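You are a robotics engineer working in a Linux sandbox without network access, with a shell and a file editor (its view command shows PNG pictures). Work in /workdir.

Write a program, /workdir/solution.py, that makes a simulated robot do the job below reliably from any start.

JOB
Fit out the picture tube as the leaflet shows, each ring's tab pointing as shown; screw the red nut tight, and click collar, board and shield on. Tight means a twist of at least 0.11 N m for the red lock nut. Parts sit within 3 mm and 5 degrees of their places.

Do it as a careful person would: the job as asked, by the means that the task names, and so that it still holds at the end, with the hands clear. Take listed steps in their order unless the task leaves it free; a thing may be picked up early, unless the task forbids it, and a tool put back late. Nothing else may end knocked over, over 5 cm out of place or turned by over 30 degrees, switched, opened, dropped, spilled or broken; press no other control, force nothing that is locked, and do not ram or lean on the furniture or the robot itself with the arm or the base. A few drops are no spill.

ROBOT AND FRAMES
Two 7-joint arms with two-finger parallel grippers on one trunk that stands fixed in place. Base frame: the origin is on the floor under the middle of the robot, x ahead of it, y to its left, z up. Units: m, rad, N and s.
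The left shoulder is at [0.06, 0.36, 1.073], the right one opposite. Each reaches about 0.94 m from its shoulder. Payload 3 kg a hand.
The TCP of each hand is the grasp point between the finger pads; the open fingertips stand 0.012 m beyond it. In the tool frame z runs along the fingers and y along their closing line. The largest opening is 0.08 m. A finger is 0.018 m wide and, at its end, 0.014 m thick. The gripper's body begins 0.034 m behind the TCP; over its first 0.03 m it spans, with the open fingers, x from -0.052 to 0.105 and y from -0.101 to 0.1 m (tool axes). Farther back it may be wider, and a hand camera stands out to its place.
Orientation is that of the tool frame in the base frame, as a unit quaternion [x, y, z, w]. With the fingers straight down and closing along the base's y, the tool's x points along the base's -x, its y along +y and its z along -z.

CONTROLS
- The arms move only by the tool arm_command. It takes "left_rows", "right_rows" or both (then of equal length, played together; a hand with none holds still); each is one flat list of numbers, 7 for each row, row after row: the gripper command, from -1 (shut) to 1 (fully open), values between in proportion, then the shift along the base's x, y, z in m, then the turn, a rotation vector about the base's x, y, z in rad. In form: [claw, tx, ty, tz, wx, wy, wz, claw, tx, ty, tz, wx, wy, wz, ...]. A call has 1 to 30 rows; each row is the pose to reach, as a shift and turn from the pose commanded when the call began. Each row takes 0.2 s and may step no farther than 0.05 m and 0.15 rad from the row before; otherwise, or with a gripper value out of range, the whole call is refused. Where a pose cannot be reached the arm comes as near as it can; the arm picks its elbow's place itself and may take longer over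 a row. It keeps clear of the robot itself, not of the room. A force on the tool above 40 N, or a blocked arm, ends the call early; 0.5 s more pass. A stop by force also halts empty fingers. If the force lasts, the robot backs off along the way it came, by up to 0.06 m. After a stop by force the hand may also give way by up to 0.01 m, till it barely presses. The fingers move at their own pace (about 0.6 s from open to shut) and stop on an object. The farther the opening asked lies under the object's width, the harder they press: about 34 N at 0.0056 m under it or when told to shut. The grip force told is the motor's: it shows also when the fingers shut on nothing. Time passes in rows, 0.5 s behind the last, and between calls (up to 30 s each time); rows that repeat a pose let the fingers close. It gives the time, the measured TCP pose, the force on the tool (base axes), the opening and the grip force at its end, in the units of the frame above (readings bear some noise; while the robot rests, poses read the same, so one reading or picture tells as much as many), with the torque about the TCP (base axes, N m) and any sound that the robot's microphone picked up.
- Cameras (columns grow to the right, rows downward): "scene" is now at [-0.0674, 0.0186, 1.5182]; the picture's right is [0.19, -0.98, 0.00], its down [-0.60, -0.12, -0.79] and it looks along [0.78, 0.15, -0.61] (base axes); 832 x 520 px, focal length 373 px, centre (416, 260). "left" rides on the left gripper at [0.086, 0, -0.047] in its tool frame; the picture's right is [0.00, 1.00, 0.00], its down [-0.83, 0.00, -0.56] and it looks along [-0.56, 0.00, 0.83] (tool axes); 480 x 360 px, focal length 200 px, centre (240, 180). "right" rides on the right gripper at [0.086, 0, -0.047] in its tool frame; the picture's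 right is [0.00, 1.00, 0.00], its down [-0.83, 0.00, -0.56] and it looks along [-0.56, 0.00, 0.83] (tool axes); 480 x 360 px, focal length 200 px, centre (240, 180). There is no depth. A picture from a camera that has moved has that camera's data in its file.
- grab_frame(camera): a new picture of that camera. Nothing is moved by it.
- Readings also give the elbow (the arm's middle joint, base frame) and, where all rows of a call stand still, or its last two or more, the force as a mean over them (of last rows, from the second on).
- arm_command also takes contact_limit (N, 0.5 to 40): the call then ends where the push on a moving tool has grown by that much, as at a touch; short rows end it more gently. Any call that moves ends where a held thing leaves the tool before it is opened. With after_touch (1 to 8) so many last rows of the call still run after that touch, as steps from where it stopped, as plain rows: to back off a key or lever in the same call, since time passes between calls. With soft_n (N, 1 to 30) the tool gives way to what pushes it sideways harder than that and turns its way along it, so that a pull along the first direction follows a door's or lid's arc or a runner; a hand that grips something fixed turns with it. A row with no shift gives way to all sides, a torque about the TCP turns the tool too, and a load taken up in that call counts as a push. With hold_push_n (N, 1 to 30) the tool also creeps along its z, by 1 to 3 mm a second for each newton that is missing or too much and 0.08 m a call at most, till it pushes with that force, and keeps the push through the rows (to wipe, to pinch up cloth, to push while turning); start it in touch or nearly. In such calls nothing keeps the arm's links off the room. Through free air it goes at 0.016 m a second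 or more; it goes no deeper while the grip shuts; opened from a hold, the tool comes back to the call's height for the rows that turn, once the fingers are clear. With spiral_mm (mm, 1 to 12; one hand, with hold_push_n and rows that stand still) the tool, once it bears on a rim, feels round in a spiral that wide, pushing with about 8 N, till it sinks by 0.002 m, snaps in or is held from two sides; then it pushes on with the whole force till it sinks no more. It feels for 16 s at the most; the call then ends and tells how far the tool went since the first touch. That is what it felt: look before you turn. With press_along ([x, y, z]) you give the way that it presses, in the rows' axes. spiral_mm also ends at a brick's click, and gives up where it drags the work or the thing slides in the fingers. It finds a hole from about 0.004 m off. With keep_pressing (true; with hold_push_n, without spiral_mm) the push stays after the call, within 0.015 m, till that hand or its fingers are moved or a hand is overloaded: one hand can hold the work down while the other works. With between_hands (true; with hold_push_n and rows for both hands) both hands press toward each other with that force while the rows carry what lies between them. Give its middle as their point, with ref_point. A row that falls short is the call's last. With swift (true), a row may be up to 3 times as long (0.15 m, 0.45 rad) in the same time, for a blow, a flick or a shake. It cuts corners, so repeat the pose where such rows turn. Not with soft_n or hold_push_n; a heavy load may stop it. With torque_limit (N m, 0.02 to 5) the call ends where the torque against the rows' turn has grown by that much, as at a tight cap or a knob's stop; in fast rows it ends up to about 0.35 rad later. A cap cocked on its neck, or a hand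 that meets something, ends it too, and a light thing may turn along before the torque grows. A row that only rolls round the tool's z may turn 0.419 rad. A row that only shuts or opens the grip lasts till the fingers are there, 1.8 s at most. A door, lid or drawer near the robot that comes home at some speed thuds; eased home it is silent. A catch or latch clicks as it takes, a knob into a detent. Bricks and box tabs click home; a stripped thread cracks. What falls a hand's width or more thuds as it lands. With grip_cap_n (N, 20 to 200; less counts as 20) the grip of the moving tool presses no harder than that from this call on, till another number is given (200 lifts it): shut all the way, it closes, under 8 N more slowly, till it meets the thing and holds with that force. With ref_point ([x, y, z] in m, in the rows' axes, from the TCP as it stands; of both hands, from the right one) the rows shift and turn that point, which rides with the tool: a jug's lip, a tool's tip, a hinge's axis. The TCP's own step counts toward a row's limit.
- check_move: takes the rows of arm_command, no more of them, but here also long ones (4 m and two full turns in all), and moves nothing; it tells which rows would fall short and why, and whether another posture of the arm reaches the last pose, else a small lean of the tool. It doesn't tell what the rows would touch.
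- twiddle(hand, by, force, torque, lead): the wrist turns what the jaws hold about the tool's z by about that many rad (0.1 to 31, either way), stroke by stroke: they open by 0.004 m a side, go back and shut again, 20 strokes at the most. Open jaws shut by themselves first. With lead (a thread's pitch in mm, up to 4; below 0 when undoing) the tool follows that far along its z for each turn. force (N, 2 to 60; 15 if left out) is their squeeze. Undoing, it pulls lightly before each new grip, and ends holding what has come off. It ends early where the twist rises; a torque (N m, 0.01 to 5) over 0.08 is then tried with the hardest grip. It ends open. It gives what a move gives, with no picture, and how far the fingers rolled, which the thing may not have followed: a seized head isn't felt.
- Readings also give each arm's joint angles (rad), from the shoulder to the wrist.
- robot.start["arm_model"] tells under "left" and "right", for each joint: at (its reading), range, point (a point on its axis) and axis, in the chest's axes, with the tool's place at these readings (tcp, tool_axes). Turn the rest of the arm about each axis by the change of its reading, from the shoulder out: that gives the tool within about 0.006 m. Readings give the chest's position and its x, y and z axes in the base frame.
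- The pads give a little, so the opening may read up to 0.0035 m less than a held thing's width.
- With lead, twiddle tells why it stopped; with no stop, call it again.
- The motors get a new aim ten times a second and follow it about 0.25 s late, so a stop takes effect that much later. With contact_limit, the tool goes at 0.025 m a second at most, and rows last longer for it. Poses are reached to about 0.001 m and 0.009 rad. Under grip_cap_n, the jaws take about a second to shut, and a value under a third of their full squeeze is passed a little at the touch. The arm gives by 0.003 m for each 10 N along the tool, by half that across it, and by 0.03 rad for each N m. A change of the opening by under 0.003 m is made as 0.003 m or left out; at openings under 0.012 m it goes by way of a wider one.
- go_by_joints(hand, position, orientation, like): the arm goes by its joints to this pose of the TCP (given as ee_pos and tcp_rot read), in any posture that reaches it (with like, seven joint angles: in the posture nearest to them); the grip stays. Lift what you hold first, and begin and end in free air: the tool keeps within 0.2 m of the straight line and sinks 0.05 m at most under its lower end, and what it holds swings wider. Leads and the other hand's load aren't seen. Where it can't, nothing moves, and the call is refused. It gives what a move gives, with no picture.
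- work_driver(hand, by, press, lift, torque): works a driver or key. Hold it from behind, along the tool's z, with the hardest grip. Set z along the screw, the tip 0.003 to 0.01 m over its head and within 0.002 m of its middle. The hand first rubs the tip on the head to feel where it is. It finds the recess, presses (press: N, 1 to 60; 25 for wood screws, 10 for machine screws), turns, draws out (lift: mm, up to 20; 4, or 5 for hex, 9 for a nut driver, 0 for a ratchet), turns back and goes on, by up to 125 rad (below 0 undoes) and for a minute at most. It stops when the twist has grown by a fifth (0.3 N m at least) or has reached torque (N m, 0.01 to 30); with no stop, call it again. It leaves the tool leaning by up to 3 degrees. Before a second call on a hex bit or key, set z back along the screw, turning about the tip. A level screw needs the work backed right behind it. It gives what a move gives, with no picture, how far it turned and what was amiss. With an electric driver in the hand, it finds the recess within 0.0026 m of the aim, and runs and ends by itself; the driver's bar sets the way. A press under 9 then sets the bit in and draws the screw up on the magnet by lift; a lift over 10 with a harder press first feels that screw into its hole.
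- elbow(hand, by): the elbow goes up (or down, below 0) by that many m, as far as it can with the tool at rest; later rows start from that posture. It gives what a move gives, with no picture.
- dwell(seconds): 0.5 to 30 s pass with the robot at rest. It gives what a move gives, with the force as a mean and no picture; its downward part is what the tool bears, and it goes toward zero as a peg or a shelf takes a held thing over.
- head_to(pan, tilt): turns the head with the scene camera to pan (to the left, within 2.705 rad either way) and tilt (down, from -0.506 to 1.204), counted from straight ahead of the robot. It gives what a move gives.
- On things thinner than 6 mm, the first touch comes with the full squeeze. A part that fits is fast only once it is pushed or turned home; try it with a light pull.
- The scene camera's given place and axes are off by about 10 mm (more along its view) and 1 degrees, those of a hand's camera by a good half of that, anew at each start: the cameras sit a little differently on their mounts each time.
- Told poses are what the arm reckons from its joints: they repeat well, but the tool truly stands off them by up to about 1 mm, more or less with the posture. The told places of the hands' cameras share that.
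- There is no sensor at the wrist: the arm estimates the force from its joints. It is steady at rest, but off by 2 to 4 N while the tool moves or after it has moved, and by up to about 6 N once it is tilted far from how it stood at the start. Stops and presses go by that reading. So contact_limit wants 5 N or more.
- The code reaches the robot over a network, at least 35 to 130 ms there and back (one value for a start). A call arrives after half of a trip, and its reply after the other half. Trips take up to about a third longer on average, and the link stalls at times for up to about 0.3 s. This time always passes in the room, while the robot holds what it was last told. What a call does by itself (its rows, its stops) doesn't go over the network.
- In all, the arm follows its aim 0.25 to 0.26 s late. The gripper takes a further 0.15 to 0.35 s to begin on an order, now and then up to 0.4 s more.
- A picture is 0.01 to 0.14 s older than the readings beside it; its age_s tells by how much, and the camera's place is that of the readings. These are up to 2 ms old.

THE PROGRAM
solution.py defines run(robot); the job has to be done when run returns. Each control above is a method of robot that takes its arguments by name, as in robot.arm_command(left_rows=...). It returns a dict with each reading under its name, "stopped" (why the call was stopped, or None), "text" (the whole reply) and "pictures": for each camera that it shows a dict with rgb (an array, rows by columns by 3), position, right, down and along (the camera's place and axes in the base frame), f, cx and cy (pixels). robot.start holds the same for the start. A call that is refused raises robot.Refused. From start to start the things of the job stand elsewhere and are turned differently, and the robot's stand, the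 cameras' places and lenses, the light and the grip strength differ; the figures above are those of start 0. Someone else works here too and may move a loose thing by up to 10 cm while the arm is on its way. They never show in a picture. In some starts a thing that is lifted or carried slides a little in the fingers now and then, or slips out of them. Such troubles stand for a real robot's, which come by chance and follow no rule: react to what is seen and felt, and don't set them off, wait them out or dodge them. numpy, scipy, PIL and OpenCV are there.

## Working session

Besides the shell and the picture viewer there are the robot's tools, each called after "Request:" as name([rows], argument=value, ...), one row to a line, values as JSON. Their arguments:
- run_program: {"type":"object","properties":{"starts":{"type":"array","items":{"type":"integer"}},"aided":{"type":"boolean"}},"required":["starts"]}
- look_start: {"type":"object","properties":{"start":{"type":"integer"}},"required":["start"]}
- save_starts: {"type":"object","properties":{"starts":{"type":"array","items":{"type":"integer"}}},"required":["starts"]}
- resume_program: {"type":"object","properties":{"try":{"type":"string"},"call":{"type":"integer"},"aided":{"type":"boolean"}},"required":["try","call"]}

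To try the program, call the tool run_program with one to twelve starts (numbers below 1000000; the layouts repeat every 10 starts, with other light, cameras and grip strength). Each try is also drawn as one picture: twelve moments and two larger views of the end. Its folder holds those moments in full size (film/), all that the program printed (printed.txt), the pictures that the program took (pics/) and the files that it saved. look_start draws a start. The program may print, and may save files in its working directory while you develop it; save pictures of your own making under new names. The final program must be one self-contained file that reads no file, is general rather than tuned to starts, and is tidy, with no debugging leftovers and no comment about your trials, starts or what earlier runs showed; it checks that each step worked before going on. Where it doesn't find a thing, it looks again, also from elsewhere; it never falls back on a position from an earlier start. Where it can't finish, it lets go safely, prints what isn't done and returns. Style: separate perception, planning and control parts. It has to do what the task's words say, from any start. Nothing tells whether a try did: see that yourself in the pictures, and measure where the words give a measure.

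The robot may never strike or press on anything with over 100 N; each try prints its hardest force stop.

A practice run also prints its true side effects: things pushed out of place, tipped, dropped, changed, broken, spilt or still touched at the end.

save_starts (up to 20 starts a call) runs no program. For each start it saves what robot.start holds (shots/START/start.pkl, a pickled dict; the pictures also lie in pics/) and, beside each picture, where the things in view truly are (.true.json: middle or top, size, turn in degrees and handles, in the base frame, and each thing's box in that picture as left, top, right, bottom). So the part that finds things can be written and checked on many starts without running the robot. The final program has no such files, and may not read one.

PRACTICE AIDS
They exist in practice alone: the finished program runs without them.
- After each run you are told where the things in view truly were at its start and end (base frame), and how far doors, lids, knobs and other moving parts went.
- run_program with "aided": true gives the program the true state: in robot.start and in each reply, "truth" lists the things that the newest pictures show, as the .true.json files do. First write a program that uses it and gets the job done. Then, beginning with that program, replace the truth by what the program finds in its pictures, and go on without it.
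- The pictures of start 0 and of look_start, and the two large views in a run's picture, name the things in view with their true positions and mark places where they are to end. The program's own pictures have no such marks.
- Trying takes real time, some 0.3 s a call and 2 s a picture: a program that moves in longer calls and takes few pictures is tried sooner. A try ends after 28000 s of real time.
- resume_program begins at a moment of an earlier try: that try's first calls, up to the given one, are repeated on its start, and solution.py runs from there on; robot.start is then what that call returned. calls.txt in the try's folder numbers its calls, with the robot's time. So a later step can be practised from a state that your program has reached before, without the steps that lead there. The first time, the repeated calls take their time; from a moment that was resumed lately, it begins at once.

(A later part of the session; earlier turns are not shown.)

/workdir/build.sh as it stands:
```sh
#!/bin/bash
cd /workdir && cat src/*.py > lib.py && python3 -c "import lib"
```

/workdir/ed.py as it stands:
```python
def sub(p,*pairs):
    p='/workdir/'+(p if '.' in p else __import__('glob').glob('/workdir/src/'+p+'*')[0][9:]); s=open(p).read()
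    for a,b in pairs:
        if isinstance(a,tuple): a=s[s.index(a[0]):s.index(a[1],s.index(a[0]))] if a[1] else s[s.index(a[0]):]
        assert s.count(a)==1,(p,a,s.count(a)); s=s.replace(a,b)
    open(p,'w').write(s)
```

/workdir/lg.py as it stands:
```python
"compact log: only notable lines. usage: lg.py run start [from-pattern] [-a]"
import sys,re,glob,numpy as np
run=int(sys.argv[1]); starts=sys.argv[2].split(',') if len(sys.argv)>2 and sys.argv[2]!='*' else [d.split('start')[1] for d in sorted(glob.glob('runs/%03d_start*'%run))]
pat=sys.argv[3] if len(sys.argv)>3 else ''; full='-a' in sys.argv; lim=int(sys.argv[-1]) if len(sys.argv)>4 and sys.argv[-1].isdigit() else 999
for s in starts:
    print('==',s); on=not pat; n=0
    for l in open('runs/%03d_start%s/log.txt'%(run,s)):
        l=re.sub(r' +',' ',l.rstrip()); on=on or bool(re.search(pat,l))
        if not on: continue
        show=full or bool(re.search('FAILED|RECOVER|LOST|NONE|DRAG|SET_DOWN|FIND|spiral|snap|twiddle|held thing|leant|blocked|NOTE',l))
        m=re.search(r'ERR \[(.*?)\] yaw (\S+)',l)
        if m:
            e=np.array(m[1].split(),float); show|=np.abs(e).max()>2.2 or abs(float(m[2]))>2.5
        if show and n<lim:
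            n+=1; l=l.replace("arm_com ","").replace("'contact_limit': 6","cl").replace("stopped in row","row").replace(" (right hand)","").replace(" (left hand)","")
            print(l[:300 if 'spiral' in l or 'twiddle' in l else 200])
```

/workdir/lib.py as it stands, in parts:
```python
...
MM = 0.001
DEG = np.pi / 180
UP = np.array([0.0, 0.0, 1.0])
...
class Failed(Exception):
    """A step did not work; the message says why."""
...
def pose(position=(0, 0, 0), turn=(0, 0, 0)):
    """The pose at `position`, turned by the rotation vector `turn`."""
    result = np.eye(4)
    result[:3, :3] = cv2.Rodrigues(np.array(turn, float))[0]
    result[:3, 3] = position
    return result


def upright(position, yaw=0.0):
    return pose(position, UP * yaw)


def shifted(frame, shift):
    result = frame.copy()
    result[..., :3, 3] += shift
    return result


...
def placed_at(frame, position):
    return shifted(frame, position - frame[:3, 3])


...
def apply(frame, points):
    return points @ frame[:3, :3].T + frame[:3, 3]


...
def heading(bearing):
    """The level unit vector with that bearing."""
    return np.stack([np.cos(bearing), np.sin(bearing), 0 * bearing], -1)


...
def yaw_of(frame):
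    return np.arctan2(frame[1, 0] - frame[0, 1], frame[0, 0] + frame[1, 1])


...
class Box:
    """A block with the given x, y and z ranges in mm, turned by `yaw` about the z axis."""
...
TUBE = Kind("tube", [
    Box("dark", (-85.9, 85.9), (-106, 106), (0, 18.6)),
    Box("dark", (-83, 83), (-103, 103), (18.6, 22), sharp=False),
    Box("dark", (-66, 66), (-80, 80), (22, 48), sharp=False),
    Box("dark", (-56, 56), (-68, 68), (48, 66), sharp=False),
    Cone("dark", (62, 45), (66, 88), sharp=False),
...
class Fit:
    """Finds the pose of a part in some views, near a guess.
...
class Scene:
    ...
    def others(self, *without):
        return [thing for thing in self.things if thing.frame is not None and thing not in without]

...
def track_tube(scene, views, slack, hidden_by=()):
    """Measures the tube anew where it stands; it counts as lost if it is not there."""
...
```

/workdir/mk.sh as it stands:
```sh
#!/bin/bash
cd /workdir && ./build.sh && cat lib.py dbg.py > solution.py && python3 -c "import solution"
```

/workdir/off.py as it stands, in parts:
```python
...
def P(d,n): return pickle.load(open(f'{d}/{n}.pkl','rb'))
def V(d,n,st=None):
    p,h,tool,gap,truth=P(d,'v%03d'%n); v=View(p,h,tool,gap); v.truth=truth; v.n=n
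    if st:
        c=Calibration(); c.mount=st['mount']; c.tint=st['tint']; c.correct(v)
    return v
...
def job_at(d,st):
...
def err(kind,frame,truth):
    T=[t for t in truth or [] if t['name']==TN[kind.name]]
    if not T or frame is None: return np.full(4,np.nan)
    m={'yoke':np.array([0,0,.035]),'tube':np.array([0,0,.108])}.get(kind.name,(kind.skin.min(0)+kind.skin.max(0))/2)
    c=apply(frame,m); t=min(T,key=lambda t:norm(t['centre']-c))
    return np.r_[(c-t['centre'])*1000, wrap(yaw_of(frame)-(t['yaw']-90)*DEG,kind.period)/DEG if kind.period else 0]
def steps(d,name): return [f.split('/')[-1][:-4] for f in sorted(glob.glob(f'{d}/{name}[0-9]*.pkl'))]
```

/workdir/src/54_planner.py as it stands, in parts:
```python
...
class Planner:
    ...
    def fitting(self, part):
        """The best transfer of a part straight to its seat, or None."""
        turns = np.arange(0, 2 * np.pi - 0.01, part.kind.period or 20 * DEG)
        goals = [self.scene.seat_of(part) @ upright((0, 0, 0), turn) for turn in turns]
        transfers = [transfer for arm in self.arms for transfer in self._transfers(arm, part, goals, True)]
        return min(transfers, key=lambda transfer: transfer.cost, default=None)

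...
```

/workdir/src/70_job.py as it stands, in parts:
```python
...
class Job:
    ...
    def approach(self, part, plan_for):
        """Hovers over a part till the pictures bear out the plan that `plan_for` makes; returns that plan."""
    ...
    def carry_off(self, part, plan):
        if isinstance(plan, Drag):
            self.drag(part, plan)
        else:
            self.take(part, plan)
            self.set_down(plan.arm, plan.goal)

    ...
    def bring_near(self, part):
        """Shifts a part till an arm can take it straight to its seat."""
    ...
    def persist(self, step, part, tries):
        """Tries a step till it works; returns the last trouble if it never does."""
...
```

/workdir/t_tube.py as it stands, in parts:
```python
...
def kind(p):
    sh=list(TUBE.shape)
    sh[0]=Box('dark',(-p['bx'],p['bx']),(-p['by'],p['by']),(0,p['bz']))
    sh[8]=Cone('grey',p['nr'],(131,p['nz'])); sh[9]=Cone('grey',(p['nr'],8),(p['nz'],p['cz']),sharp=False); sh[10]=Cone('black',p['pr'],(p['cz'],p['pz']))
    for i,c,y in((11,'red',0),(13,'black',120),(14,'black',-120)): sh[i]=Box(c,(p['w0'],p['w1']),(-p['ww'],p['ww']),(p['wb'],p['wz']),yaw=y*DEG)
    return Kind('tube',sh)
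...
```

```bash
cd /workdir && cat > t_tt.py <<'E'
"replay of all track_tube calls with different base models"
from off import *
import glob,sys
from multiprocessing import Pool
OLD=list(TUBE.shape)
def model(X,Z0,Z1):
    return [Box("dark",(-X,X),(-X-20,X+20),(Z0,Z1)),Box("dark",(-X+2,X-2),(-X-18,X+18),(0,22),sharp=False)]+OLD[2:]
M={'old':OLD,'a':model(85.4,1.5,20.6),'b':model(85.6,2.0,20.2),'c':model(85.2,1.0,21.2)}
def one(a):
    d,name=a; out={}
    st,(ns,sl)=P(d,name); vs=[V(d,n,st) for n in ns]
    tr=[t for v in vs for t in v.truth or [] if t['name']=='picture tube']
    if not tr: return None
    for k,sh in M.items():
        TUBE.shape[:]=sh
        j=job_at(d,st); sc=j.scene
        if sl<2*MM:
            sc.tube.frame=placed_at(sc.tube.frame,np.r_[tr[-1]['centre'][:2],0.86])
        track_tube(sc,vs,sl)
        out[k]=np.r_[err(TUBE,sc.tube.frame,tr[-1:]),sc.tube.lost]
    return d[-11:],name,sl,sum(not l for l in st['loose']),out
jobs=[(d,n) for d in sorted(glob.glob('/workdir/runs/02[0-9]_start*')) for n in steps(d,'track_tube')[:14]]
with Pool(2) as p: R=[r for r in p.map(one,jobs) if r]
pickle.dump(R,open('tt.pkl','wb'))
for k in M:
    for lab,f in (('gauge',lambda r:r[2]>2*MM),('coil insp',lambda r:r[2]==1.5*MM and r[3]==0),('other insp',lambda r:r[2]==1.5*MM and r[3]>0),('line',lambda r:r[2]==1*MM)):
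        E=np.array([r[4][k] for r in R if f(r)])
        print(k,lab,len(E),'mean',E.mean(0),'rms',np.sqrt((E**2).mean(0))[:4],'max',np.abs(E).max(0)[:4])
E
time OMP_NUM_THREADS=1 python3 t_tt.py
```

```text
old gauge 9 mean [-0.22 -0.08  0.43  0.01  0.  ] rms [0.6  0.51 0.68 0.31] max [1.34 1.37 1.25 0.56]
old coil insp 29 mean [ 0.51 -0.25  0.   -0.11  0.24] rms [0.93 0.79 0.   0.3 ] max [2.68 1.91 0.01 0.59]
old other insp 16 mean [ 0.38  0.43  0.   -0.08  0.  ] rms [0.82 0.7  0.   0.22] max [1.3  2.01 0.   0.45]
old line 26 mean [ 0.25  0.28  0.   -0.1   0.  ] rms [0.69 0.79 0.   0.23] max [1.21 2.02 0.   0.49]
a gauge 9 mean [-0.47 -0.    0.25 -0.02  0.  ] rms [0.69 0.53 0.62 0.32] max [1.4  1.32 1.15 0.53]
a coil insp 29 mean [ 0.22  0.04  0.   -0.1   0.17] rms [0.53 0.42 0.   0.28] max [1.16 0.85 0.01 0.54]
a other insp 16 mean [ 0.28  0.47 -0.   -0.06  0.  ] rms [0.81 0.73 0.   0.22] max [1.24 1.99 0.   0.44]
a line 26 mean [ 0.05  0.28  0.   -0.1   0.  ] rms [0.72 0.78 0.   0.23] max [1.58 1.98 0.   0.51]
b gauge 9 mean [-0.37 -0.02  0.14 -0.01  0.  ] rms [0.64 0.52 0.6  0.31] max [1.35 1.36 1.13 0.53]
b coil insp 29 mean [ 0.32 -0.09  0.   -0.11  0.17] rms [0.57 0.49 0.   0.29] max [1.12 0.92 0.02 0.55]
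b other insp 16 mean [ 0.32  0.44 -0.   -0.06  0.  ] rms [0.81 0.7  0.   0.22] max [1.25 2.   0.   0.44]
b line 26 mean [ 0.12  0.28  0.   -0.1   0.  ] rms [0.7  0.78 0.   0.23] max [1.43 1.97 0.   0.49]
c gauge 9 mean [-0.56  0.01  0.23 -0.02  0.  ] rms [0.75 0.54 0.64 0.32] max [1.49 1.29 1.13 0.53]
c coil insp 29 mean [ 0.12  0.07  0.   -0.12  0.24] rms [0.53 0.38 0.   0.3 ] max [1.19 0.79 0.01 0.65]
c other insp 16 mean [ 0.25  0.49 -0.   -0.06  0.  ] rms [0.81 0.75 0.   0.22] max [1.26 1.98 0.   0.46]
c line 26 mean [-0.01  0.28  0.   -0.1   0.  ] rms [0.72 0.8  0.   0.23] max [1.45 1.99 0.   0.53]
real	0m23.683s
user	0m44.574s
sys	0m0.267s
```

```bash
cd /workdir && python3 - <<'E'
from ed import sub
sub('20',("""    Box("dark", (-85.9, 85.9), (-106, 106), (0, 18.6)),
    Box("dark", (-83, 83), (-103, 103), (18.6, 22), sharp=False),""","""    Box("dark", (-85.4, 85.4), (-105.4, 105.4), (1.5, 20.6)),
    Box("dark", (-83.4, 83.4), (-103.4, 103.4), (0, 22), sharp=False),"""))
sub('54',("""        return level @ upright(-7.8 * MM * UP, yaw_of(level @ grip)) @ pose(-site)
""","""        levelled = level @ upright(-7.8 * MM * UP, yaw_of(level @ grip)) @ pose(-site)
        return shifted(levelled, apply(grip - levelled, 5 * MM * UP) * [1, 1, 0])
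"""))
E
grep -n "force\|blocked" runs/022_start22/log.txt | grep -v TOUCH | cut -c1-300 | head; python3 lg.py 22 22 'CENTRE' | cut -c1-220 | sed -n 12,45p
```

```text
185: 556 c323     r arm_com {'contact_limit': 6} [593.7, -119.1, 872.3] F [-0.4, -0.6, 0.1] gap 0.039 J3 0.351 ['stops so far: 1, the hardest at 40 N', 'stopped in row 6 (right hand): the force on the tool passed its limit at 40 N (the readings are from after the stop); the commande']
225: 666 c358     l twiddle {'by': 14, 'force': 15, 'torque': 0.22, 'lead': 1.0} [728.4, 154.6, 1043.4] F [0.1, -2.5, 2.1] gap 0.0602 J3 0.387 ['stops so far: 1, the hardest at 40 N', 'fingers rolled: 13.998', 'strokes: 6']
226: 704 c359     l twiddle {'by': 14, 'force': 15, 'torque': 0.22, 'lead': 1.0} [728.5, 155.2, 1042.5] F [0.9, -2.5, 1.6] gap 0.0602 J3 0.136 ['stops so far: 1, the hardest at 40 N', 'fingers rolled: 5.044', 'strokes: 4', 'stopped: the twist at the wrist rose to the torque asked for']
 220 c119 RECOVER
 226 c124 DRAG board left shift [-65. 112.6 0. ] turn -20
 232 c127 FAILED arm_command was refused: rows must be a list of 7 to 210 entries
 232 c127 RECOVER
 257 c142 held_pose v45 yoke [729.2, 155.0, 1094.1] y-176 t0 ERR [ 0.1 -1.1 0.1] yaw -1 tilt 1 dNONE | 0.67/0.50 0.60/0.52
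 288 c157 DRAG board left shift [-65. 112.6 0. ] turn -20
 294 c160 FAILED arm_command was refused: rows must be a list of 7 to 210 entries
 294 c160 RECOVER
 302 c165 DRAG board left shift [-65. 112.6 0. ] turn -20
 307 c168 FAILED arm_command was refused: rows must be a list of 7 to 210 entries
 307 c168 RECOVER
 490 c282 fitted_pose v78 yellow ring [729.1, 158.2, 1023.4] y-87 t0 ERR [-0.5 2.7 2.5] yaw -1 tilt 0 off[-0.5 1.3 3. 0.1 0.1 -1.2] | 0.77/0.70 0.82/0.78 0.81/0.76 -0.05/0.16
 550 c319 SET_DOWN
 666 c358 l twiddle {'by': 14, 'force': 15, 'torque': 0.22, 'lead': 1.0} [728.4, 154.6, 1043.4] F [0.1, -2.5, 2.1] gap 0.0602 J3 0.387 ['stops so far: 1, the hardest at 40 N', 'fingers rolled: 13.998', 'strokes: 6']
 704 c359 l twiddle {'by': 14, 'force': 15, 'torque': 0.22, 'lead': 1.0} [728.5, 155.2, 1042.5] F [0.9, -2.5, 1.6] gap 0.0602 J3 0.136 ['stops so far: 1, the hardest at 40 N', 'fingers rolled: 5.044', 'strokes: 4', 'stop
 731 c377 l {'hold_push_n': 29} [726.8, 157.9, 1054.7] F [-5.0, 0.8, 29.4] gap 0.0302 J3 0.325 ['heard: snap', 'stops so far: 1, the hardest at 40 N']
 742 c384 DRAG board left shift [-65. 112.6 0. ] turn -20
 749 c387 FAILED arm_command was refused: rows must be a list of 7 to 210 entries
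 749 c387 RECOVER
 756 c392 DRAG board left shift [-65. 112.6 0. ] turn -20
 762 c395 FAILED arm_command was refused: rows must be a list of 7 to 210 entries
 762 c395 RECOVER
 769 c400 DRAG board left shift [-65. 112.6 0. ] turn -20
 775 c403 FAILED arm_command was refused: rows must be a list of 7 to 210 entries
 775 c403 RECOVER
 783 c408 DRAG board left shift [-65. 112.6 0. ] turn -20
 789 c411 FAILED arm_command was refused: rows must be a list of 7 to 210 entries
 789 c411 RECOVER
 797 c416 DRAG board left shift [-65. 112.6 0. ] turn -20
 804 c419 FAILED arm_command was refused: rows must be a list of 7 to 210 entries
 804 c419 RECOVER
 812 c424 DRAG board left shift [-65. 112.6 0. ] turn -20
 818 c427 FAILED arm_command was refused: rows must be a list of 7 to 210 entries
 818 c427 RECOVER
```

```bash
cd /workdir && for p in "23 yellow.ring.is.not 14 14" "25 fingers.met 9 12" "27 slipped 12 16" "29 out.of.reach 8 14"; do set -- $p; echo "=== $1"; grep -m1 -B$3 -A$4 -E "FAILED.*$2" runs/022_start$1/log.txt | sed -e "s/arm_com //; s/{'contact_limit': 6}/cl/; s/  */ /g; s/stopped in row/row/" | cut -c1-210; done
```

```text
=== 23
 439 c268 held_pose v74 yellow ring [731.4, -253.0, 924.9] y180 t1 ERR [-0.1 0.1 0.9] yaw -0 tilt 0 d[ 1. -0. 0.6 -0. -0.5 0.3] | 0.75/0.84 0.80/0.84
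 439 c268 LINE_UP
 444 c270 held_pose v75 yellow ring [703.2, 45.8, 1085.5] y-86 t1 ERR [-0.3 0.4 1.6] yaw 0 tilt 1 d[-0.1 0. 0.2 -0.1 0.5 -0.1] | 0.48/0.85 0.45/0.85
 444 c270 track_tube v75 [703.3, 45.0, 859.8] y-175 t0 ERR [-1.8 1.1 -0.2] yaw -0 tilt 0 | 0.57/0.72
 447 c273 PUT_ON
 449 c274 r cl [700.3, 48.1, 1052.0] F [0.3, -1.4, -0.7] gap 0.0413 J3 0.572 ['row 10 (right hand): TOUCH']
 450 c275 r cl [700.2, 48.2, 1051.1] F [-0.3, -0.3, -0.7] gap 0.0413 J3 0.571 ['row 2 (right hand): TOUCH']
 453 c276 r {'hold_push_n': 8, 'spiral_mm': 4} [702.2, 46.7, 1040.0] F [-0.3, -0.5, 0.7] gap 0.0413 J3 0.565 ['the right tool went since the first touch: [0.0014, -0.0008, -0.0092]', 'row 10 (right hand): it sa
 456 c279 fitted_pose v76 yellow ring [703.3, 44.8, 1021.8] y-80 t0 ERR [0.6 0.4 0.9] yaw 10 tilt 0 off[ 0.1 -0.4 1.2 0.2 0.2 5.3] | 0.49/0.65 0.50/0.71 0.51/0.69 0.36/0.42
 456 c279 track_tube v76 [703.4, 44.9, 859.8] y-175 t0 ERR [-1.7 0.9 -0.2] yaw -0 tilt 0 | 0.55/0.72
 464 c282 fitted_pose v77 yellow ring [703.2, 44.4, 1022.0] y-90 t0 ERR [-0.8 -0.1 1.1] yaw -0 tilt 0 off[-0. -0.6 1.4 0.2 -0. -4.8] | 0.68/0.76 0.68/0.76 0.67/0.77 0.67/0.76
 464 c282 track_tube v77 [703.5, 44.7, 859.8] y-175 t0 ERR [-1.6 0.8 -0.2] yaw -0 tilt 0 | 0.57/0.61
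 468 c284 fitted_pose v78 yellow ring [703.5, 44.4, 1022.1] y-90 t0 ERR [-0.5 -0.1 1.2] yaw 0 tilt 0 off[ 0.1 -0.4 1.5 0. 0. -4.1] | 0.72/0.80 0.70/0.79 0.72/0.79 0.71/0.78
 468 c284 track_tube v78 [703.7, 45.0, 859.8] y-175 t0 ERR [-1.3 1. -0.2] yaw -0 tilt 0 | 0.56/0.63
 468 c284 FAILED the yellow ring is not in its place
 468 c284 RECOVER
 471 c285 ATTEMPT yellow ring
 471 c285 TURN_TAB yellow ring
 476 c289 r cl [706.3, 11.8, 1032.1] F [-0.8, 0.1, -0.1] gap 0.0403 J3 0.679 []
 480 c293 fitted_pose v79 yellow ring [703.2, 45.0, 1021.9] y-86 t0 ERR [-0.3 0.6 1. ] yaw -0 tilt 0 off[-0.4 -0.1 1.3 -0. -0.2 -0.8] | 0.76/0.91 0.81/0.91 0.79/0.91 0.79/0.91
 480 c293 track_tube v79 [703.9, 45.7, 859.8] y-175 t0 ERR [-1.1 1.7 -0.2] yaw -0 tilt 0 | 0.53/0.59
 480 c293 ATTEMPT spacer
 480 c293 APPROACH spacer
 486 c297 confirm v81 spacer [799.8, -119.8, 876.8] y-4 t0 ERR [-0.2 0.2 0.9] yaw 0 tilt 0 | 0.76/0.89 0.74/0.89 0.72/0.93 0.75/0.93
 486 c297 TAKE spacer right yaw 75 lean -10 cost 0.9 goal [0.704, 0.046, 1.025]
 491 c301 r cl [799.4, -121.1, 888.1] F [0.6, 0.4, -0.5] gap 0.0529 J3 0.51 []
 495 c305 held_pose v82 spacer [799.5, -119.8, 924.3] y-4 t0 ERR [0.5 0.2 0.4] yaw 0 tilt 0 d[ 0.8 0. 0.2 -0. -0.2 0. ] | 0.31/0.75 0.30/0.75
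 495 c305 LINE_UP
 498 c307 held_pose v83 spacer [703.2, 46.9, 1085.9] y5 t0 ERR [-0.8 -0.1 1. ] yaw 0 tilt 0 d[ 0.1 -0. -0. -0.1 -0.1 0. ] | 0.26/0.78 0.24/0.75
=== 25
 524 c270 r cl [692.8, 132.8, 1076.3] F [0.8, -1.1, -2.0] gap 0.0304 J3 0.178 ['row 6 (right hand): TOUCH']
 525 c271 r cl [692.5, 132.4, 1074.7] F [0.2, -1.9, -1.7] gap 0.0304 J3 0.178 ['row 3 (right hand): TOUCH']
 530 c272 r {'hold_push_n': 15, 'spiral_mm': 4} [692.2, 131.6, 1056.6] F [-2.3, -1.2, -0.6] gap 0.0304 J3 0.182 ['the right tool went since the first touch: [-0.0004, -0.0006, -0.0157]', 'row 10 (right hand): i
 533 c273 r {'hold_push_n': 29} [691.4, 131.4, 1054.7] F [-7.0, -6.2, 28.5] gap 0.0307 J3 0.18 ['heard: snap']
 537 c276 ATTEMPT board
 537 c276 APPROACH board
 547 c281 confirm v79 board [853.2, 463.4, 859.4] y-89 t0 ERR [ 0.2 -0.6 -0.4] yaw 0 tilt 0 | 0.58/0.82 0.60/0.82 0.54/0.80 0.54/0.80
 547 c281 TAKE board left yaw 0 lean 0 cost 0.9 goal [0.694, 0.133, 1.065]
 554 c286 l cl [852.9, 463.9, 880.2] F [0.3, -2.6, 2.9] gap 0.0699 J3 0.023 ['row 5 (left hand): TOUCH']
 554 c286 FAILED the fingers met something on the way to the board
 554 c286 RECOVER
 555 c287 ATTEMPT board
 555 c287 APPROACH board
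 562 c291 confirm v81 board [853.2, 463.4, 859.4] y-89 t0 ERR [ 0.2 -0.6 -0.3] yaw 0 tilt 0 | 0.61/0.69 0.60/0.69 0.57/0.75 0.58/0.75
 562 c291 TAKE board left yaw 90 lean 0 cost 0.9 goal [0.694, 0.133, 1.065]
 569 c296 l cl [853.3, 463.1, 877.0] F [-0.9, -1.5, 3.0] gap 0.0798 J3 -0.169 []
 573 c300 held_pose v82 board [853.6, 463.1, 906.2] y-89 t0 ERR [ 0.7 0.1 -0.5] yaw 0 tilt 0 d[ 0.1 0.1 0.4 0. 0.3 -0.2] | 0.49/0.55 0.51/0.61
 573 c300 LINE_UP
 578 c302 held_pose v83 board [693.5, 133.0, 1086.8] y-96 t0 ERR [0.5 0. 0. ] yaw -0 tilt 0 d[-0.2 0.1 -0.1 0.1 -0.2 -0.1] | 0.37/0.59 0.39/0.61
 578 c302 track_tube v83 [694.4, 132.7, 860.1] y-96 t0 ERR [0.3 0.6 0.1] yaw -0 tilt 0 | 0.56/0.64
 581 c305 PUT_ON
 583 c306 l cl [694.4, 132.2, 1083.5] F [2.1, -1.2, 1.8] gap 0.0649 J3 -0.093 ['row 5 (left hand): TOUCH']
=== 27
 91 c50 PUT_ON
 97 c51 r cl [527.3, -275.2, 988.4] F [-0.3, -2.7, -0.3] gap 0.0088 J3 0.281 []
 100 c52 r cl [526.7, -275.3, 943.8] F [0.1, -2.3, 0.1] gap 0.0088 J3 0.281 []
 103 c55 fitted_pose v22 coil [616.8, -298.7, 882.7] y-52 t0 ERR [0.8 0.3 0.7] yaw -1 tilt 0 off[-0.5 0.1 -0.2 0.1 0.2 -0.9] | 0.83/0.74 0.85/0.76 0.72/0.75 0.41/0.46
 103 c55 track_tube v22 [617.3, -298.9, 861.0] y129 t0 ERR [1.1 0. 1. ] yaw 0 tilt 0 | 0.46/0.50
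 103 c55 APPROACH board
 113 c59 confirm v24 board [837.2, -456.8, 860.7] y-88 t0 ERR [1.2 0.2 0.9] yaw 0 tilt 0 | 0.69/0.73 0.67/0.76 0.56/0.73 0.55/0.73
 113 c59 TAKE board right yaw 0 lean -15 cost 3.8 goal [0.729, -0.123, 0.862]
 118 c62 r cl [837.0, -443.8, 875.2] F [-0.1, -1.5, 0.7] gap 0.0697 J3 0.113 ['row 7 (right hand): TOUCH']
 123 c67 held_pose v25 board [838.4, -457.6, 907.5] y-88 t1 ERR [ 1.3 -0.7 0.8] yaw 0 tilt 1 d[-0.7 -0.1 0.1 -0.3 0.3 0.5] | 0.25/0.60 0.29/0.26
 123 c67 SET_DOWN
 126 c68 r {} [815.4, -438.6, 1060.9] F [-0.3, -3.2, -0.9] gap 0.0 J3 0.119 ['row 5 (right hand): the held thing left the tool']
 126 c68 FAILED the board slipped out of the fingers
 126 c68 RECOVER
 128 c69 FIND board
 134 c73 find_things v27 tube [617, -299, 861]; yoke [828, -220, 866]; purple ring [488, -432, 877]; spacer [447, -576, 877]; green ring [443, -480, 876]; spacer [492, -527, 877]; yellow ring [397, -529, 878]; 
 134 c73 APPROACH board
 144 c77 confirm v29 board [766.5, -441.0, 860.2] y37 t0 ERR [ 1.5 -0. 0.4] yaw 0 tilt 0 | 0.64/0.70 0.66/0.71 0.63/0.73 0.63/0.74
 144 c77 DRAG board right shift [15.5 47.6 0. ] turn 0
 150 c80 r cl [757.6, -449.0, 896.7] F [-0.3, -2.8, -0.2] gap 0.0 J3 0.091 ['row 6 (right hand): TOUCH']
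 153 c81 r {'hold_push_n': 8} [774.0, -403.4, 896.5] F [-2.6, -6.3, 7.8] gap 0.0 J3 0.094 []
 156 c83 FIND board
 163 c87 find_things v31 tube [617, -299, 861]; yoke [828, -220, 866]; purple ring [488, -432, 877]; spacer [447, -576, 877]; green ring [443, -480, 876]; spacer [492, -527, 877]; yellow ring [397, -529, 878]; 
 163 c87 APPROACH board
 170 c91 confirm v33 board [782.2, -393.5, 860.1] y37 t0 ERR [ 1.2 -0.5 0.4] yaw 0 tilt 0 | 0.63/0.81 0.62/0.83 0.60/0.82 0.58/0.83
 170 c91 TAKE board right yaw 0 lean 15 cost 2.4 goal [0.729, -0.123, 0.862]
 175 c94 r cl [792.4, -385.4, 875.1] F [-1.3, -1.6, 1.4] gap 0.0697 J3 0.387 ['row 7 (right hand): TOUCH']
 181 c99 held_pose v34 board [782.4, -393.8, 907.8] y37 t0 ERR [0.3 0.2 0. ] yaw 0 tilt 1 d[-0.1 -0.1 0.3 0.3 0.2 -0.2] | 0.47/0.70 0.48/0.72
 181 c99 SET_DOWN
=== 29
 378 c234 track_tube v66 [723.1, 166.1, 860.3] y178 t0 ERR [0.1 0.1 0.3] yaw -0 tilt 0 | 0.62/0.69
 379 c235 PUT_ON
 382 c236 l cl [721.7, 167.3, 1043.8] F [-0.6, 0.1, 1.9] gap 0.0378 J3 -0.302 []
 385 c239 fitted_pose v67 spacer [723.2, 166.2, 1025.4] y178 t0 ERR [ 0.2 -0.8 0.5] yaw 0 tilt 0 off[0.2 0.2 0.2 0.1 0. 0. ] | 0.43/0.79 0.46/0.80 0.12/0.44 0.08/0.19
 385 c239 track_tube v67 [723.3, 165.9, 860.3] y178 t0 ERR [ 0.2 -0.1 0.3] yaw -0 tilt 0 | 0.61/0.65
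 385 c239 ATTEMPT nut
 385 c239 APPROACH nut
 396 c244 confirm v69 nut [742.5, -225.6, 875.0] y0 t4 ERR [-0.5 0.1 -0.5] yaw 0 tilt 0 | 0.78/0.90 0.78/0.89 0.63/0.82 0.65/0.89
 396 c244 FAILED the nut is out of reach
 396 c244 RECOVER
 399 c245 ATTEMPT nut
 399 c245 APPROACH nut
 415 c251 confirm v71 nut [742.4, -226.2, 875.2] y-1 t0 ERR [-0.7 -0.2 -0.3] yaw 0 tilt 0 | 0.77/0.93 0.73/0.95 0.77/0.81 0.74/0.82
 415 c251 TAKE nut right yaw 0 lean 0 cost 1.4 goal [0.625, -0.059, 0.869]
 421 c256 r cl [742.0, -225.9, 885.8] F [0.7, -1.6, 1.5] gap 0.0528 J3 0.101 []
 426 c260 held_pose v72 nut [742.6, -226.0, 922.8] y-1 t1 ERR [-0.5 -0. -0.7] yaw 0 tilt 0 d[ 0.3 0. -0.2 -0.1 -0.9 -0. ] | 0.92/0.69 0.93/0.69
 426 c260 SET_DOWN
 428 c262 held_pose v73 nut [624.5, -59.3, 899.3] y0 t1 ERR [-1.6 -0.3 -0.2] yaw 0 tilt 1 d[ 0.2 -0. -0.1 -0. 0.4 -0. ] | 0.81/0.71 0.81/0.71
 431 c264 r cl [625.0, -59.3, 879.5] F [1.1, -1.9, 0.8] gap 0.0388 J3 0.162 ['row 6 (right hand): TOUCH']
 435 c267 APPROACH nut
 448 c273 confirm v75 nut [626.1, -58.8, 868.4] y0 t0 ERR [0. 0.2 0.9] yaw 0 tilt 0 | 0.79/0.90 0.84/0.91 0.79/0.90 0.81/0.91
 456 c275 l elbow {'by': 0.15} [626.6, -58.6, 967.5] F [-1.2, -0.8, -0.2] gap 0.0528 J3 -0.26 ['left hand out of reach, approached as far as the arm can: row 1']
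 458 c278 confirm v77 nut [626.1, -59.4, 868.3] y0 t0 ERR [-0. -0.4 0.8] yaw 0 tilt 0 | 0.90/0.91 0.92/0.95 0.83/0.83 0.82/0.81
```

```bash
cd /workdir && grep -c spiral runs/022_start2[23579]/log.txt; for s in 22 23 25 27 29; do echo == $s; awk '/ATTEMPT/{p=$4" "$5} /spiral_mm/{match($0,/first touch: [^]]*]/); print p, $3, substr($0,RSTART+13,RLENGTH-13)}' runs/022_start$s/log.txt; done; cat src/34_search.py | sed -n 95,296p
```

```text
runs/022_start22/log.txt:0
runs/022_start23/log.txt:3
runs/022_start25/log.txt:1
runs/022_start27/log.txt:1
runs/022_start29/log.txt:1
== 22
== 23
yoke  l [-0.0011, -0.0002, -0.0428]
yellow ring r [0.0014, -0.0008, -0.0092]
collar  r [-0.0007, -0.0004, 0.0001]
== 25
collar  r [-0.0004, -0.0006, -0.0157]
== 27
board  r [-0.0005, 0.0007, -0.0076]
== 29
collar  l [-0.0001, 0.0, -0.0146]
    level = heights[counts.argmax() + counts.max() // 5]
    top = TopView(views, Area(pose((0.7, 0, level)), (0.7, 1.1)), 5 * MM)
    wood = ndimage.binary_opening(top.layer("table", 0) > 0.6, np.ones((3, 3)))
    labels, count = ndimage.label(ndimage.binary_dilation(wood, iterations=6))
    if not count:
        return None
    wood &= labels == np.bincount(labels[labels > 0]).argmax()
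    cells, rim = (top.place(*np.nonzero(mask)[::-1]) for mask in (wood, wood & ~ndimage.binary_erosion(wood)))

    def straightness(frame):
        offsets = (rim @ frame[:3, :2] + 3) / top.cell
        return sum((ndimage.gaussian_filter1d(np.bincount(np.int32(row * 4)) * 1.0, 4) ** 2).sum() for row in offsets.T)
    yaw = yaw_of(max((upright(UP * level, yaw) for yaw in np.arange(0, 90, 0.5) * DEG), key=straightness))
    boxes = []
    for frame in (upright(UP * level, yaw), upright(UP * level, yaw - np.pi / 2)):
        low, high = np.quantile(cells @ frame[:3, :2], (0.005, 0.995), axis=0)
        boxes.append(Area(frame @ pose((*(low + high) / 2, 0)), (high - low) / 2))
    table = min(boxes, key=lambda box: box.half[0])
    return Area(shifted(table.frame, grain_height(views, table) * UP), table.half + 5 * MM)


def grain_height(views, area):
    """The height over an area at which the wood's grain agrees best between the views."""
    top, heights = TopView(views, area, 2.5 * MM), np.arange(-14, 8.1, 2) * MM
    grains = []
    for view in views:
        grey = np.log(view.smooth.sum(2) + 0.05)
        wood = cv2.erode(np.float32(view.colour("table") > 0.5) * view.steepness, np.ones((9, 9)))
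        grains.append(np.clip(grey - cv2.GaussianBlur(grey, (0, 0), 3), -0.04, 0.04) * wood)
    agreement = []
    for height in heights:
        layers = np.array([top.warp(view, grain, height) for view, grain in zip(views, grains)])
        together, apart = (cv2.resize(sums, (5, 11), interpolation=cv2.INTER_AREA).ravel()
                           for sums in (layers.sum(0) ** 2, (layers ** 2).sum(0)))
        agreement.append(together / (apart + 1e-5))
    agreement = np.array(agreement).T
    best = agreement[:, 1:-1].argmax(1)
    before, peak, after = (agreement[np.arange(len(best)), best + k] for k in range(3))
    sharpness = 2 * peak - before - after
    levels = heights[best + 1] + (after - before) / np.maximum(sharpness, 1e-6) * MM
    clear = (peak > np.maximum(before, after)) & (sharpness >= np.median(sharpness))
    return np.quantile(levels[clear], 0.3) if clear.any() else 0.0


def best_views(views, point, count):
    """The views that show a point from nearest by."""
    def distance(view):
        pixel, depth = view.project(point)
        shown = depth > 0.03 and np.abs(pixel - view.centre).max() < 400 and sample(view.steepness, pixel) > 0
        return norm(point - view.eye) if shown else np.inf
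    return [view for view in sorted(views, key=distance)[:count] if np.isfinite(distance(view))]


def turned_to_mark(kind, frame, views, others):
    """A ring's or the yoke's pose, turned so that its front lies where its tab or terminal shows.

    If no view shows that mark, the front is put on the side that is seen least.
    """
    bearings = np.arange(72) * 5 * DEG
    outward = heading(bearings)
    if kind is YOKE:
        colour, points, normals = "tan", 26.5 * MM * outward + 28 * MM * UP, outward
    else:
        colour, points, normals = kind.shape[0].colour, 30 * MM * outward + kind.height * UP, UP
    points, normals = apply(frame, points), normals @ frame[:3, :3].T
    shown, weights = np.full(72, 0.3), np.ones(72)
    for view in views:
        pixels, depth = view.project(points)
        rays = unit(points - view.eye)
        weight = (np.maximum(-(rays * normals).sum(1) - 0.15, 0) / depth) ** 2 * (sample(view.steepness, pixels) > 0)
        weight *= cast(others, view.eye, rays)[0] > norm(points - view.eye)
        shown, weights = shown + weight * sample(view.colour(colour), pixels), weights + weight
    evidence = ndimage.gaussian_filter1d(shown / weights, 3 if kind is YOKE else 1.5, mode="wrap")
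    return frame @ upright((0, 0, 0), bearings[evidence.argmax()])


def paler_way_round(frame, views):
    """The ring board's pose or the one with the same posts the other way round, by its pale wood."""
    strip = np.array(list(itertools.product((65, 80), range(-120, 121, 10), [8]))) * MM

    def paleness(candidate):
        return sum(sample(view.hsv[..., 2] * view.colour("wood"), view.project(apply(candidate, strip))[0]).mean()
                   for view in views)
    return max(frame, frame @ upright((-40 * MM, 0, 0), np.pi), key=paleness)


def measure(kind, views, guess, slack, others=(), turned=False, mirrors=False):
    """Fits a loose thing that lies within about `slack` of a guess, level or leaning.

    `turned` says that the guess may be turned quite wrongly.
    """
    turn, lean = np.clip(2 * slack / kind.radius, 2 * DEG, 15 * DEG), min(10 * DEG, 6 * MM / kind.radius)
    fits = []
    for yaw in (0.0, *kind.mistakes) if turned else (0.0,):
        start = guess @ upright((0, 0, 0), yaw)
        fits.append(Fit(kind, views, upright(start[:3, 3], yaw_of(start)),
                        [slack, slack, min(slack, 4 * MM), 0.2 * DEG, 0.2 * DEG, turn], others=others, mirrors=mirrors))
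        if kind.name not in (TUBE.name, TRAY.name):
            fits.append(Fit(kind, views, start, [slack, slack, slack, lean, lean, turn], others=others, mirrors=mirrors))
            fits[-1].merit -= 0.06
    fit = max(fits, key=lambda fit: fit.merit)
    if turned and kind in (YOKE, TRAY, *RINGS):
        guess = paler_way_round(fit.frame, views) if kind is TRAY else turned_to_mark(kind, fit.frame, views, others)
        lean = 3 * DEG if tilt_of(guess) > 1 * DEG else 0.2 * DEG
        fit = Fit(kind, views, guess, [2 * MM] * 3 + [lean, lean, min(turn, 5 * DEG)], others=others, search=False)
    return fit


def search(kind, views, area, others=(), taken=(), count=1):
    """The `count` best fits of a kind of part in an area, away from the `taken` bodies."""
    cell = max(2 * MM, round(kind.radius / 20, 3))
    lifts = (4 * MM, 16 * MM) if kind.height < 10 * MM and kind is not COIL else (0.0,)
    fits, scores = [], []
    for frame, score in TopView(views, area, cell).candidates(kind, lifts):
        if any(body.distance(apply(frame, kind.skin)).min() < -2 * MM or
               norm(body.frame[:3, 3] - frame[:3, 3]) < 15 * MM for body in taken):
            continue
        if len(scores) >= count and (score < 0.6 * scores[count - 1] or len(scores) >= count + 3):
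            break
        scores.append(score)
        near = best_views(views, frame[:3, 3], 4)
        if near:
            fits.append(measure(kind, near, frame, max(4 * MM, cell), others, turned=True))
    return sorted((fit for fit in fits if fit.good), key=lambda fit: -fit.merit)[:count]


def silhouettes(view, bodies):
    """1 where a view shows one of the bodies, or nearly."""
    mask = np.zeros_like(view.steepness)
    for body in bodies:
        for solid in body.kind.shape:
            pixels, depth = view.project(apply(body.frame, solid.edges(UP, 8 * MM)[0]))
            if depth.min() > 0.03:
                hull = cv2.convexHull(np.int32(pixels))
                cv2.fillConvexPoly(mask, hull, 1)
                cv2.polylines(mask, [hull], True, 1, 5)
    return mask


def find_leaflet(views, points, table, bodies):
    """The leaflet as a sloping slab through the feature points over the table, or None."""
    points = points[(points[:, 2] > table.level + 0.02) & (table.inset(points) > 0)]
    if len(points) < 15:
        return None
    triples = points[np.random.default_rng(0).integers(len(points), size=(600, 3))]
    normals = unit(np.cross(triples[:, 1] - triples[:, 0], triples[:, 2] - triples[:, 0]))
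    on = np.abs(np.einsum("tpi,ti->tp", points - triples[:, :1], normals)) < 4 * MM
    on &= (np.abs(np.abs(normals[:, 2]) - 0.55) < 0.35)[:, None]
    points = points[on[on.sum(1).argmax()]]
    if len(points) < 15:
        return None
    normal = np.linalg.svd(points - points.mean(0), full_matrices=False)[2][2]
    normal, along = normal * np.sign(normal[2]), unit(np.cross(UP, normal * np.sign(normal[2])))
    frame = np.eye(4)
    frame[:3] = np.c_[along, np.cross(normal, along), normal, points.mean(0)]
    frame = frame @ pose((0, (table.level - frame[2, 3]) / frame[2, 1], 0))
    sideways = np.arange(-100, 101) * 4 * MM
    grid = apply(frame, np.dstack(np.meshgrid(sideways, np.arange(0.01, 0.12, 0.01), 0)))
    paper, weights = 0, 0.1
    for view in views:
        pixels = view.project(grid)[0]
        weight = sample(view.steepness * (1 - silhouettes(view, bodies)), pixels)
        paper, weights = paper + (weight * (1 - sample(view.colour("wood"), pixels))).sum(0), weights + weight.sum(0)
    runs = ndimage.label((paper / weights > 0.6) & (table.inset(grid[0]) > 0))[0]
    if not runs.any():
        return None
    ends = sideways[runs == np.bincount(runs[runs > 0]).argmax()][[0, -1]] / MM
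    return Body(Kind("leaflet", [Box(None, ends, (0, 320), (-200, 2))]), frame)


class Clutter:
    """Whatever else stands on the table, as a grid of distances to it.

    Space counts as free where two views look through it at bare wood or at a known body.
    Tall things are taken to overhang at the top.
    """

    CELL = 8 * MM

    def __init__(self, views, table, bodies):
        top = TopView(views, table, self.CELL)
        levels, free = np.arange(0, 0.28, self.CELL), 0
        for view in views:
            wood = cv2.morphologyEx(cv2.medianBlur(view.colour("wood"), 3), cv2.MORPH_OPEN, np.ones((5, 5)))
            clear = np.maximum(wood > 0.5, silhouettes(view, bodies)) * view.open
            free += np.array([top.warp(view, clear, level) > 0.7 for level in levels])
        heights = self.CELL * (np.cumsum(free >= 2, 0) == 0).sum(0)
        heights *= table.inset(top.place(*np.meshgrid(*map(np.arange, top.size)))) > 0.025
        heights *= ndimage.binary_opening(heights > 0, np.ones((2, 2)))
        tall = ndimage.binary_opening(heights > 0.14, np.ones((2, 2)))
        overhang = (ndimage.distance_transform_edt(~tall) * self.CELL < 0.045) & tall.any()
        solid = (levels[:, None, None] < heights) | (overhang & (levels > 0.14)[:, None, None])
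        solid[0, -1, -1] = True
        self.corner, self.grid = top.corner, (ndimage.distance_transform_edt(~solid) - 1) * self.CELL

    def distance(self, points):
        cells = apply(inverse(self.corner), points)[:, ::-1] / self.CELL
        inside = np.clip(cells, 0, np.subtract(self.grid.shape, 1))
        near, beyond = ndimage.map_coordinates(self.grid, inside.T, order=1), norm(cells - inside) * self.CELL
        return np.where(beyond > 0, np.hypot(np.maximum(near, 0), beyond), near)
```

```bash
cd /workdir && python3 - <<'E'
from ed import sub
sub('70',(("    def bring_near","    # Fitting"),'''    def bring_near(self, part):
        """Shifts a part till an arm can take it straight to its seat; returns that plan, with the arm over the part."""
        for _ in range(6):
            plan = self.approach(part, self.planner.next_move)
            if plan is None:
                break
            if plan.fits:
                return plan
            self.carry_off(part, plan)
        raise Failed(f"the {part.kind.name} is out of reach")

    def lay_ready(self, part):
        """Brings a part within reach ahead of its turn."""
        if part.lost or not self.planner.fitting(part):
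            self.bring_near(part)

'''),("""        self.bring_near(part)
        plan = self.approach(part, self.planner.fitting)
        if plan is None:
            raise Failed(f"the {part.kind.name} is out of reach")
""","""        plan = self.bring_near(part)
"""),("self.persist(self.bring_near, board, 2)","self.persist(self.lay_ready, board, 2)"))
sub('60',("shifted(self.aim, shift), 5 * MM)","shifted(self.aim, shift), 3 * MM)"))
E
./mk.sh; cat > t.py <<'E'
from off import *
import glob
from multiprocessing import Pool
def one(a):
    d,name=a; out=[]
    st,(ns,sl)=P(d,name); vs=[V(d,n,st) for n in ns]
    if sl>2*MM: return None
    rng=np.random.default_rng(ns[0])
    for sh in (0,5,10,20,50):
        j=job_at(d,st); sc=j.scene; F=shifted(sc.tube.frame,sh*MM*heading(rng.uniform(0,6.28)))
        slack=sl; doubt=[slack, slack, 0.05 * MM, 0.02 * DEG, 0.02 * DEG, 5 * slack]
        f=Fit(sc.tube.kind,vs,F,doubt,others=sc.others(sc.tube),search=False)
        out+=[f.support,f.score]
    return out+[sl/MM,sum(not l for l in st['loose'])]
jobs=[(d,n) for d in sorted(glob.glob('/workdir/runs/022_start2[3579]')) for n in steps(d,'track_tube')]
with Pool(2) as p: R=np.array([r for r in p.map(one,jobs) if r])
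for lab,m in (('line',R[:,-2]==1),('coil insp',(R[:,-2]>1)&(R[:,-1]==0)),('insp',(R[:,-2]>1)&(R[:,-1]>0))):
    print(lab,m.sum())
    for i,sh in enumerate((0,5,10,20,50)): print('  ',sh,'support',np.quantile(R[m,2*i],(0,.1,.5,.9,1)),'score',np.quantile(R[m,2*i+1],(0,.1,.5,.9,1)))
E
OMP_NUM_THREADS=1 python3 t.py
```

```text
line 52
   0 support [0.49 0.58 0.68 0.77 0.92] score [0.47 0.53 0.62 0.69 0.73]
   5 support [0.14 0.26 0.36 0.52 0.87] score [0.24 0.28 0.37 0.53 0.7 ]
   10 support [0.04 0.14 0.22 0.33 0.48] score [0.05 0.07 0.14 0.24 0.41]
   20 support [0.05 0.11 0.15 0.22 0.46] score [-0.05 -0.01  0.05  0.15  0.27]
   50 support [0.02 0.07 0.11 0.16 0.27] score [-0.07 -0.03  0.01  0.05  0.08]
coil insp 17
   0 support [0.3  0.49 0.66 0.8  0.84] score [0.26 0.33 0.43 0.6  0.67]
   5 support [0.19 0.2  0.37 0.46 0.55] score [0.16 0.21 0.31 0.46 0.51]
   10 support [0.07 0.15 0.27 0.46 0.66] score [0.14 0.15 0.21 0.53 0.69]
   20 support [0.02 0.05 0.11 0.19 0.64] score [0.01 0.05 0.13 0.42 0.6 ]
   50 support [0.01 0.03 0.06 0.17 0.28] score [-0.06 -0.05  0.09  0.3   0.43]
insp 36
   0 support [0.49 0.55 0.68 0.73 0.76] score [0.41 0.49 0.55 0.64 0.68]
   5 support [0.16 0.22 0.37 0.47 0.5 ] score [0.26 0.31 0.37 0.46 0.49]
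   10 support [0.12 0.16 0.2  0.32 0.36] score [0.05 0.07 0.11 0.21 0.22]
   20 support [0.05 0.1  0.15 0.18 0.34] score [-0.02 -0.    0.05  0.11  0.16]
   50 support [0.05 0.07 0.1  0.14 0.21] score [-0.08 -0.03  0.    0.05  0.09]
```

```bash
cd /workdir && python3 - <<'E'
from ed import sub
sub('42',("fit.support < 0.45","fit.merit < 0.75"))
E
./mk.sh; python3 -c "import solution"
```

```text
(no output)
```

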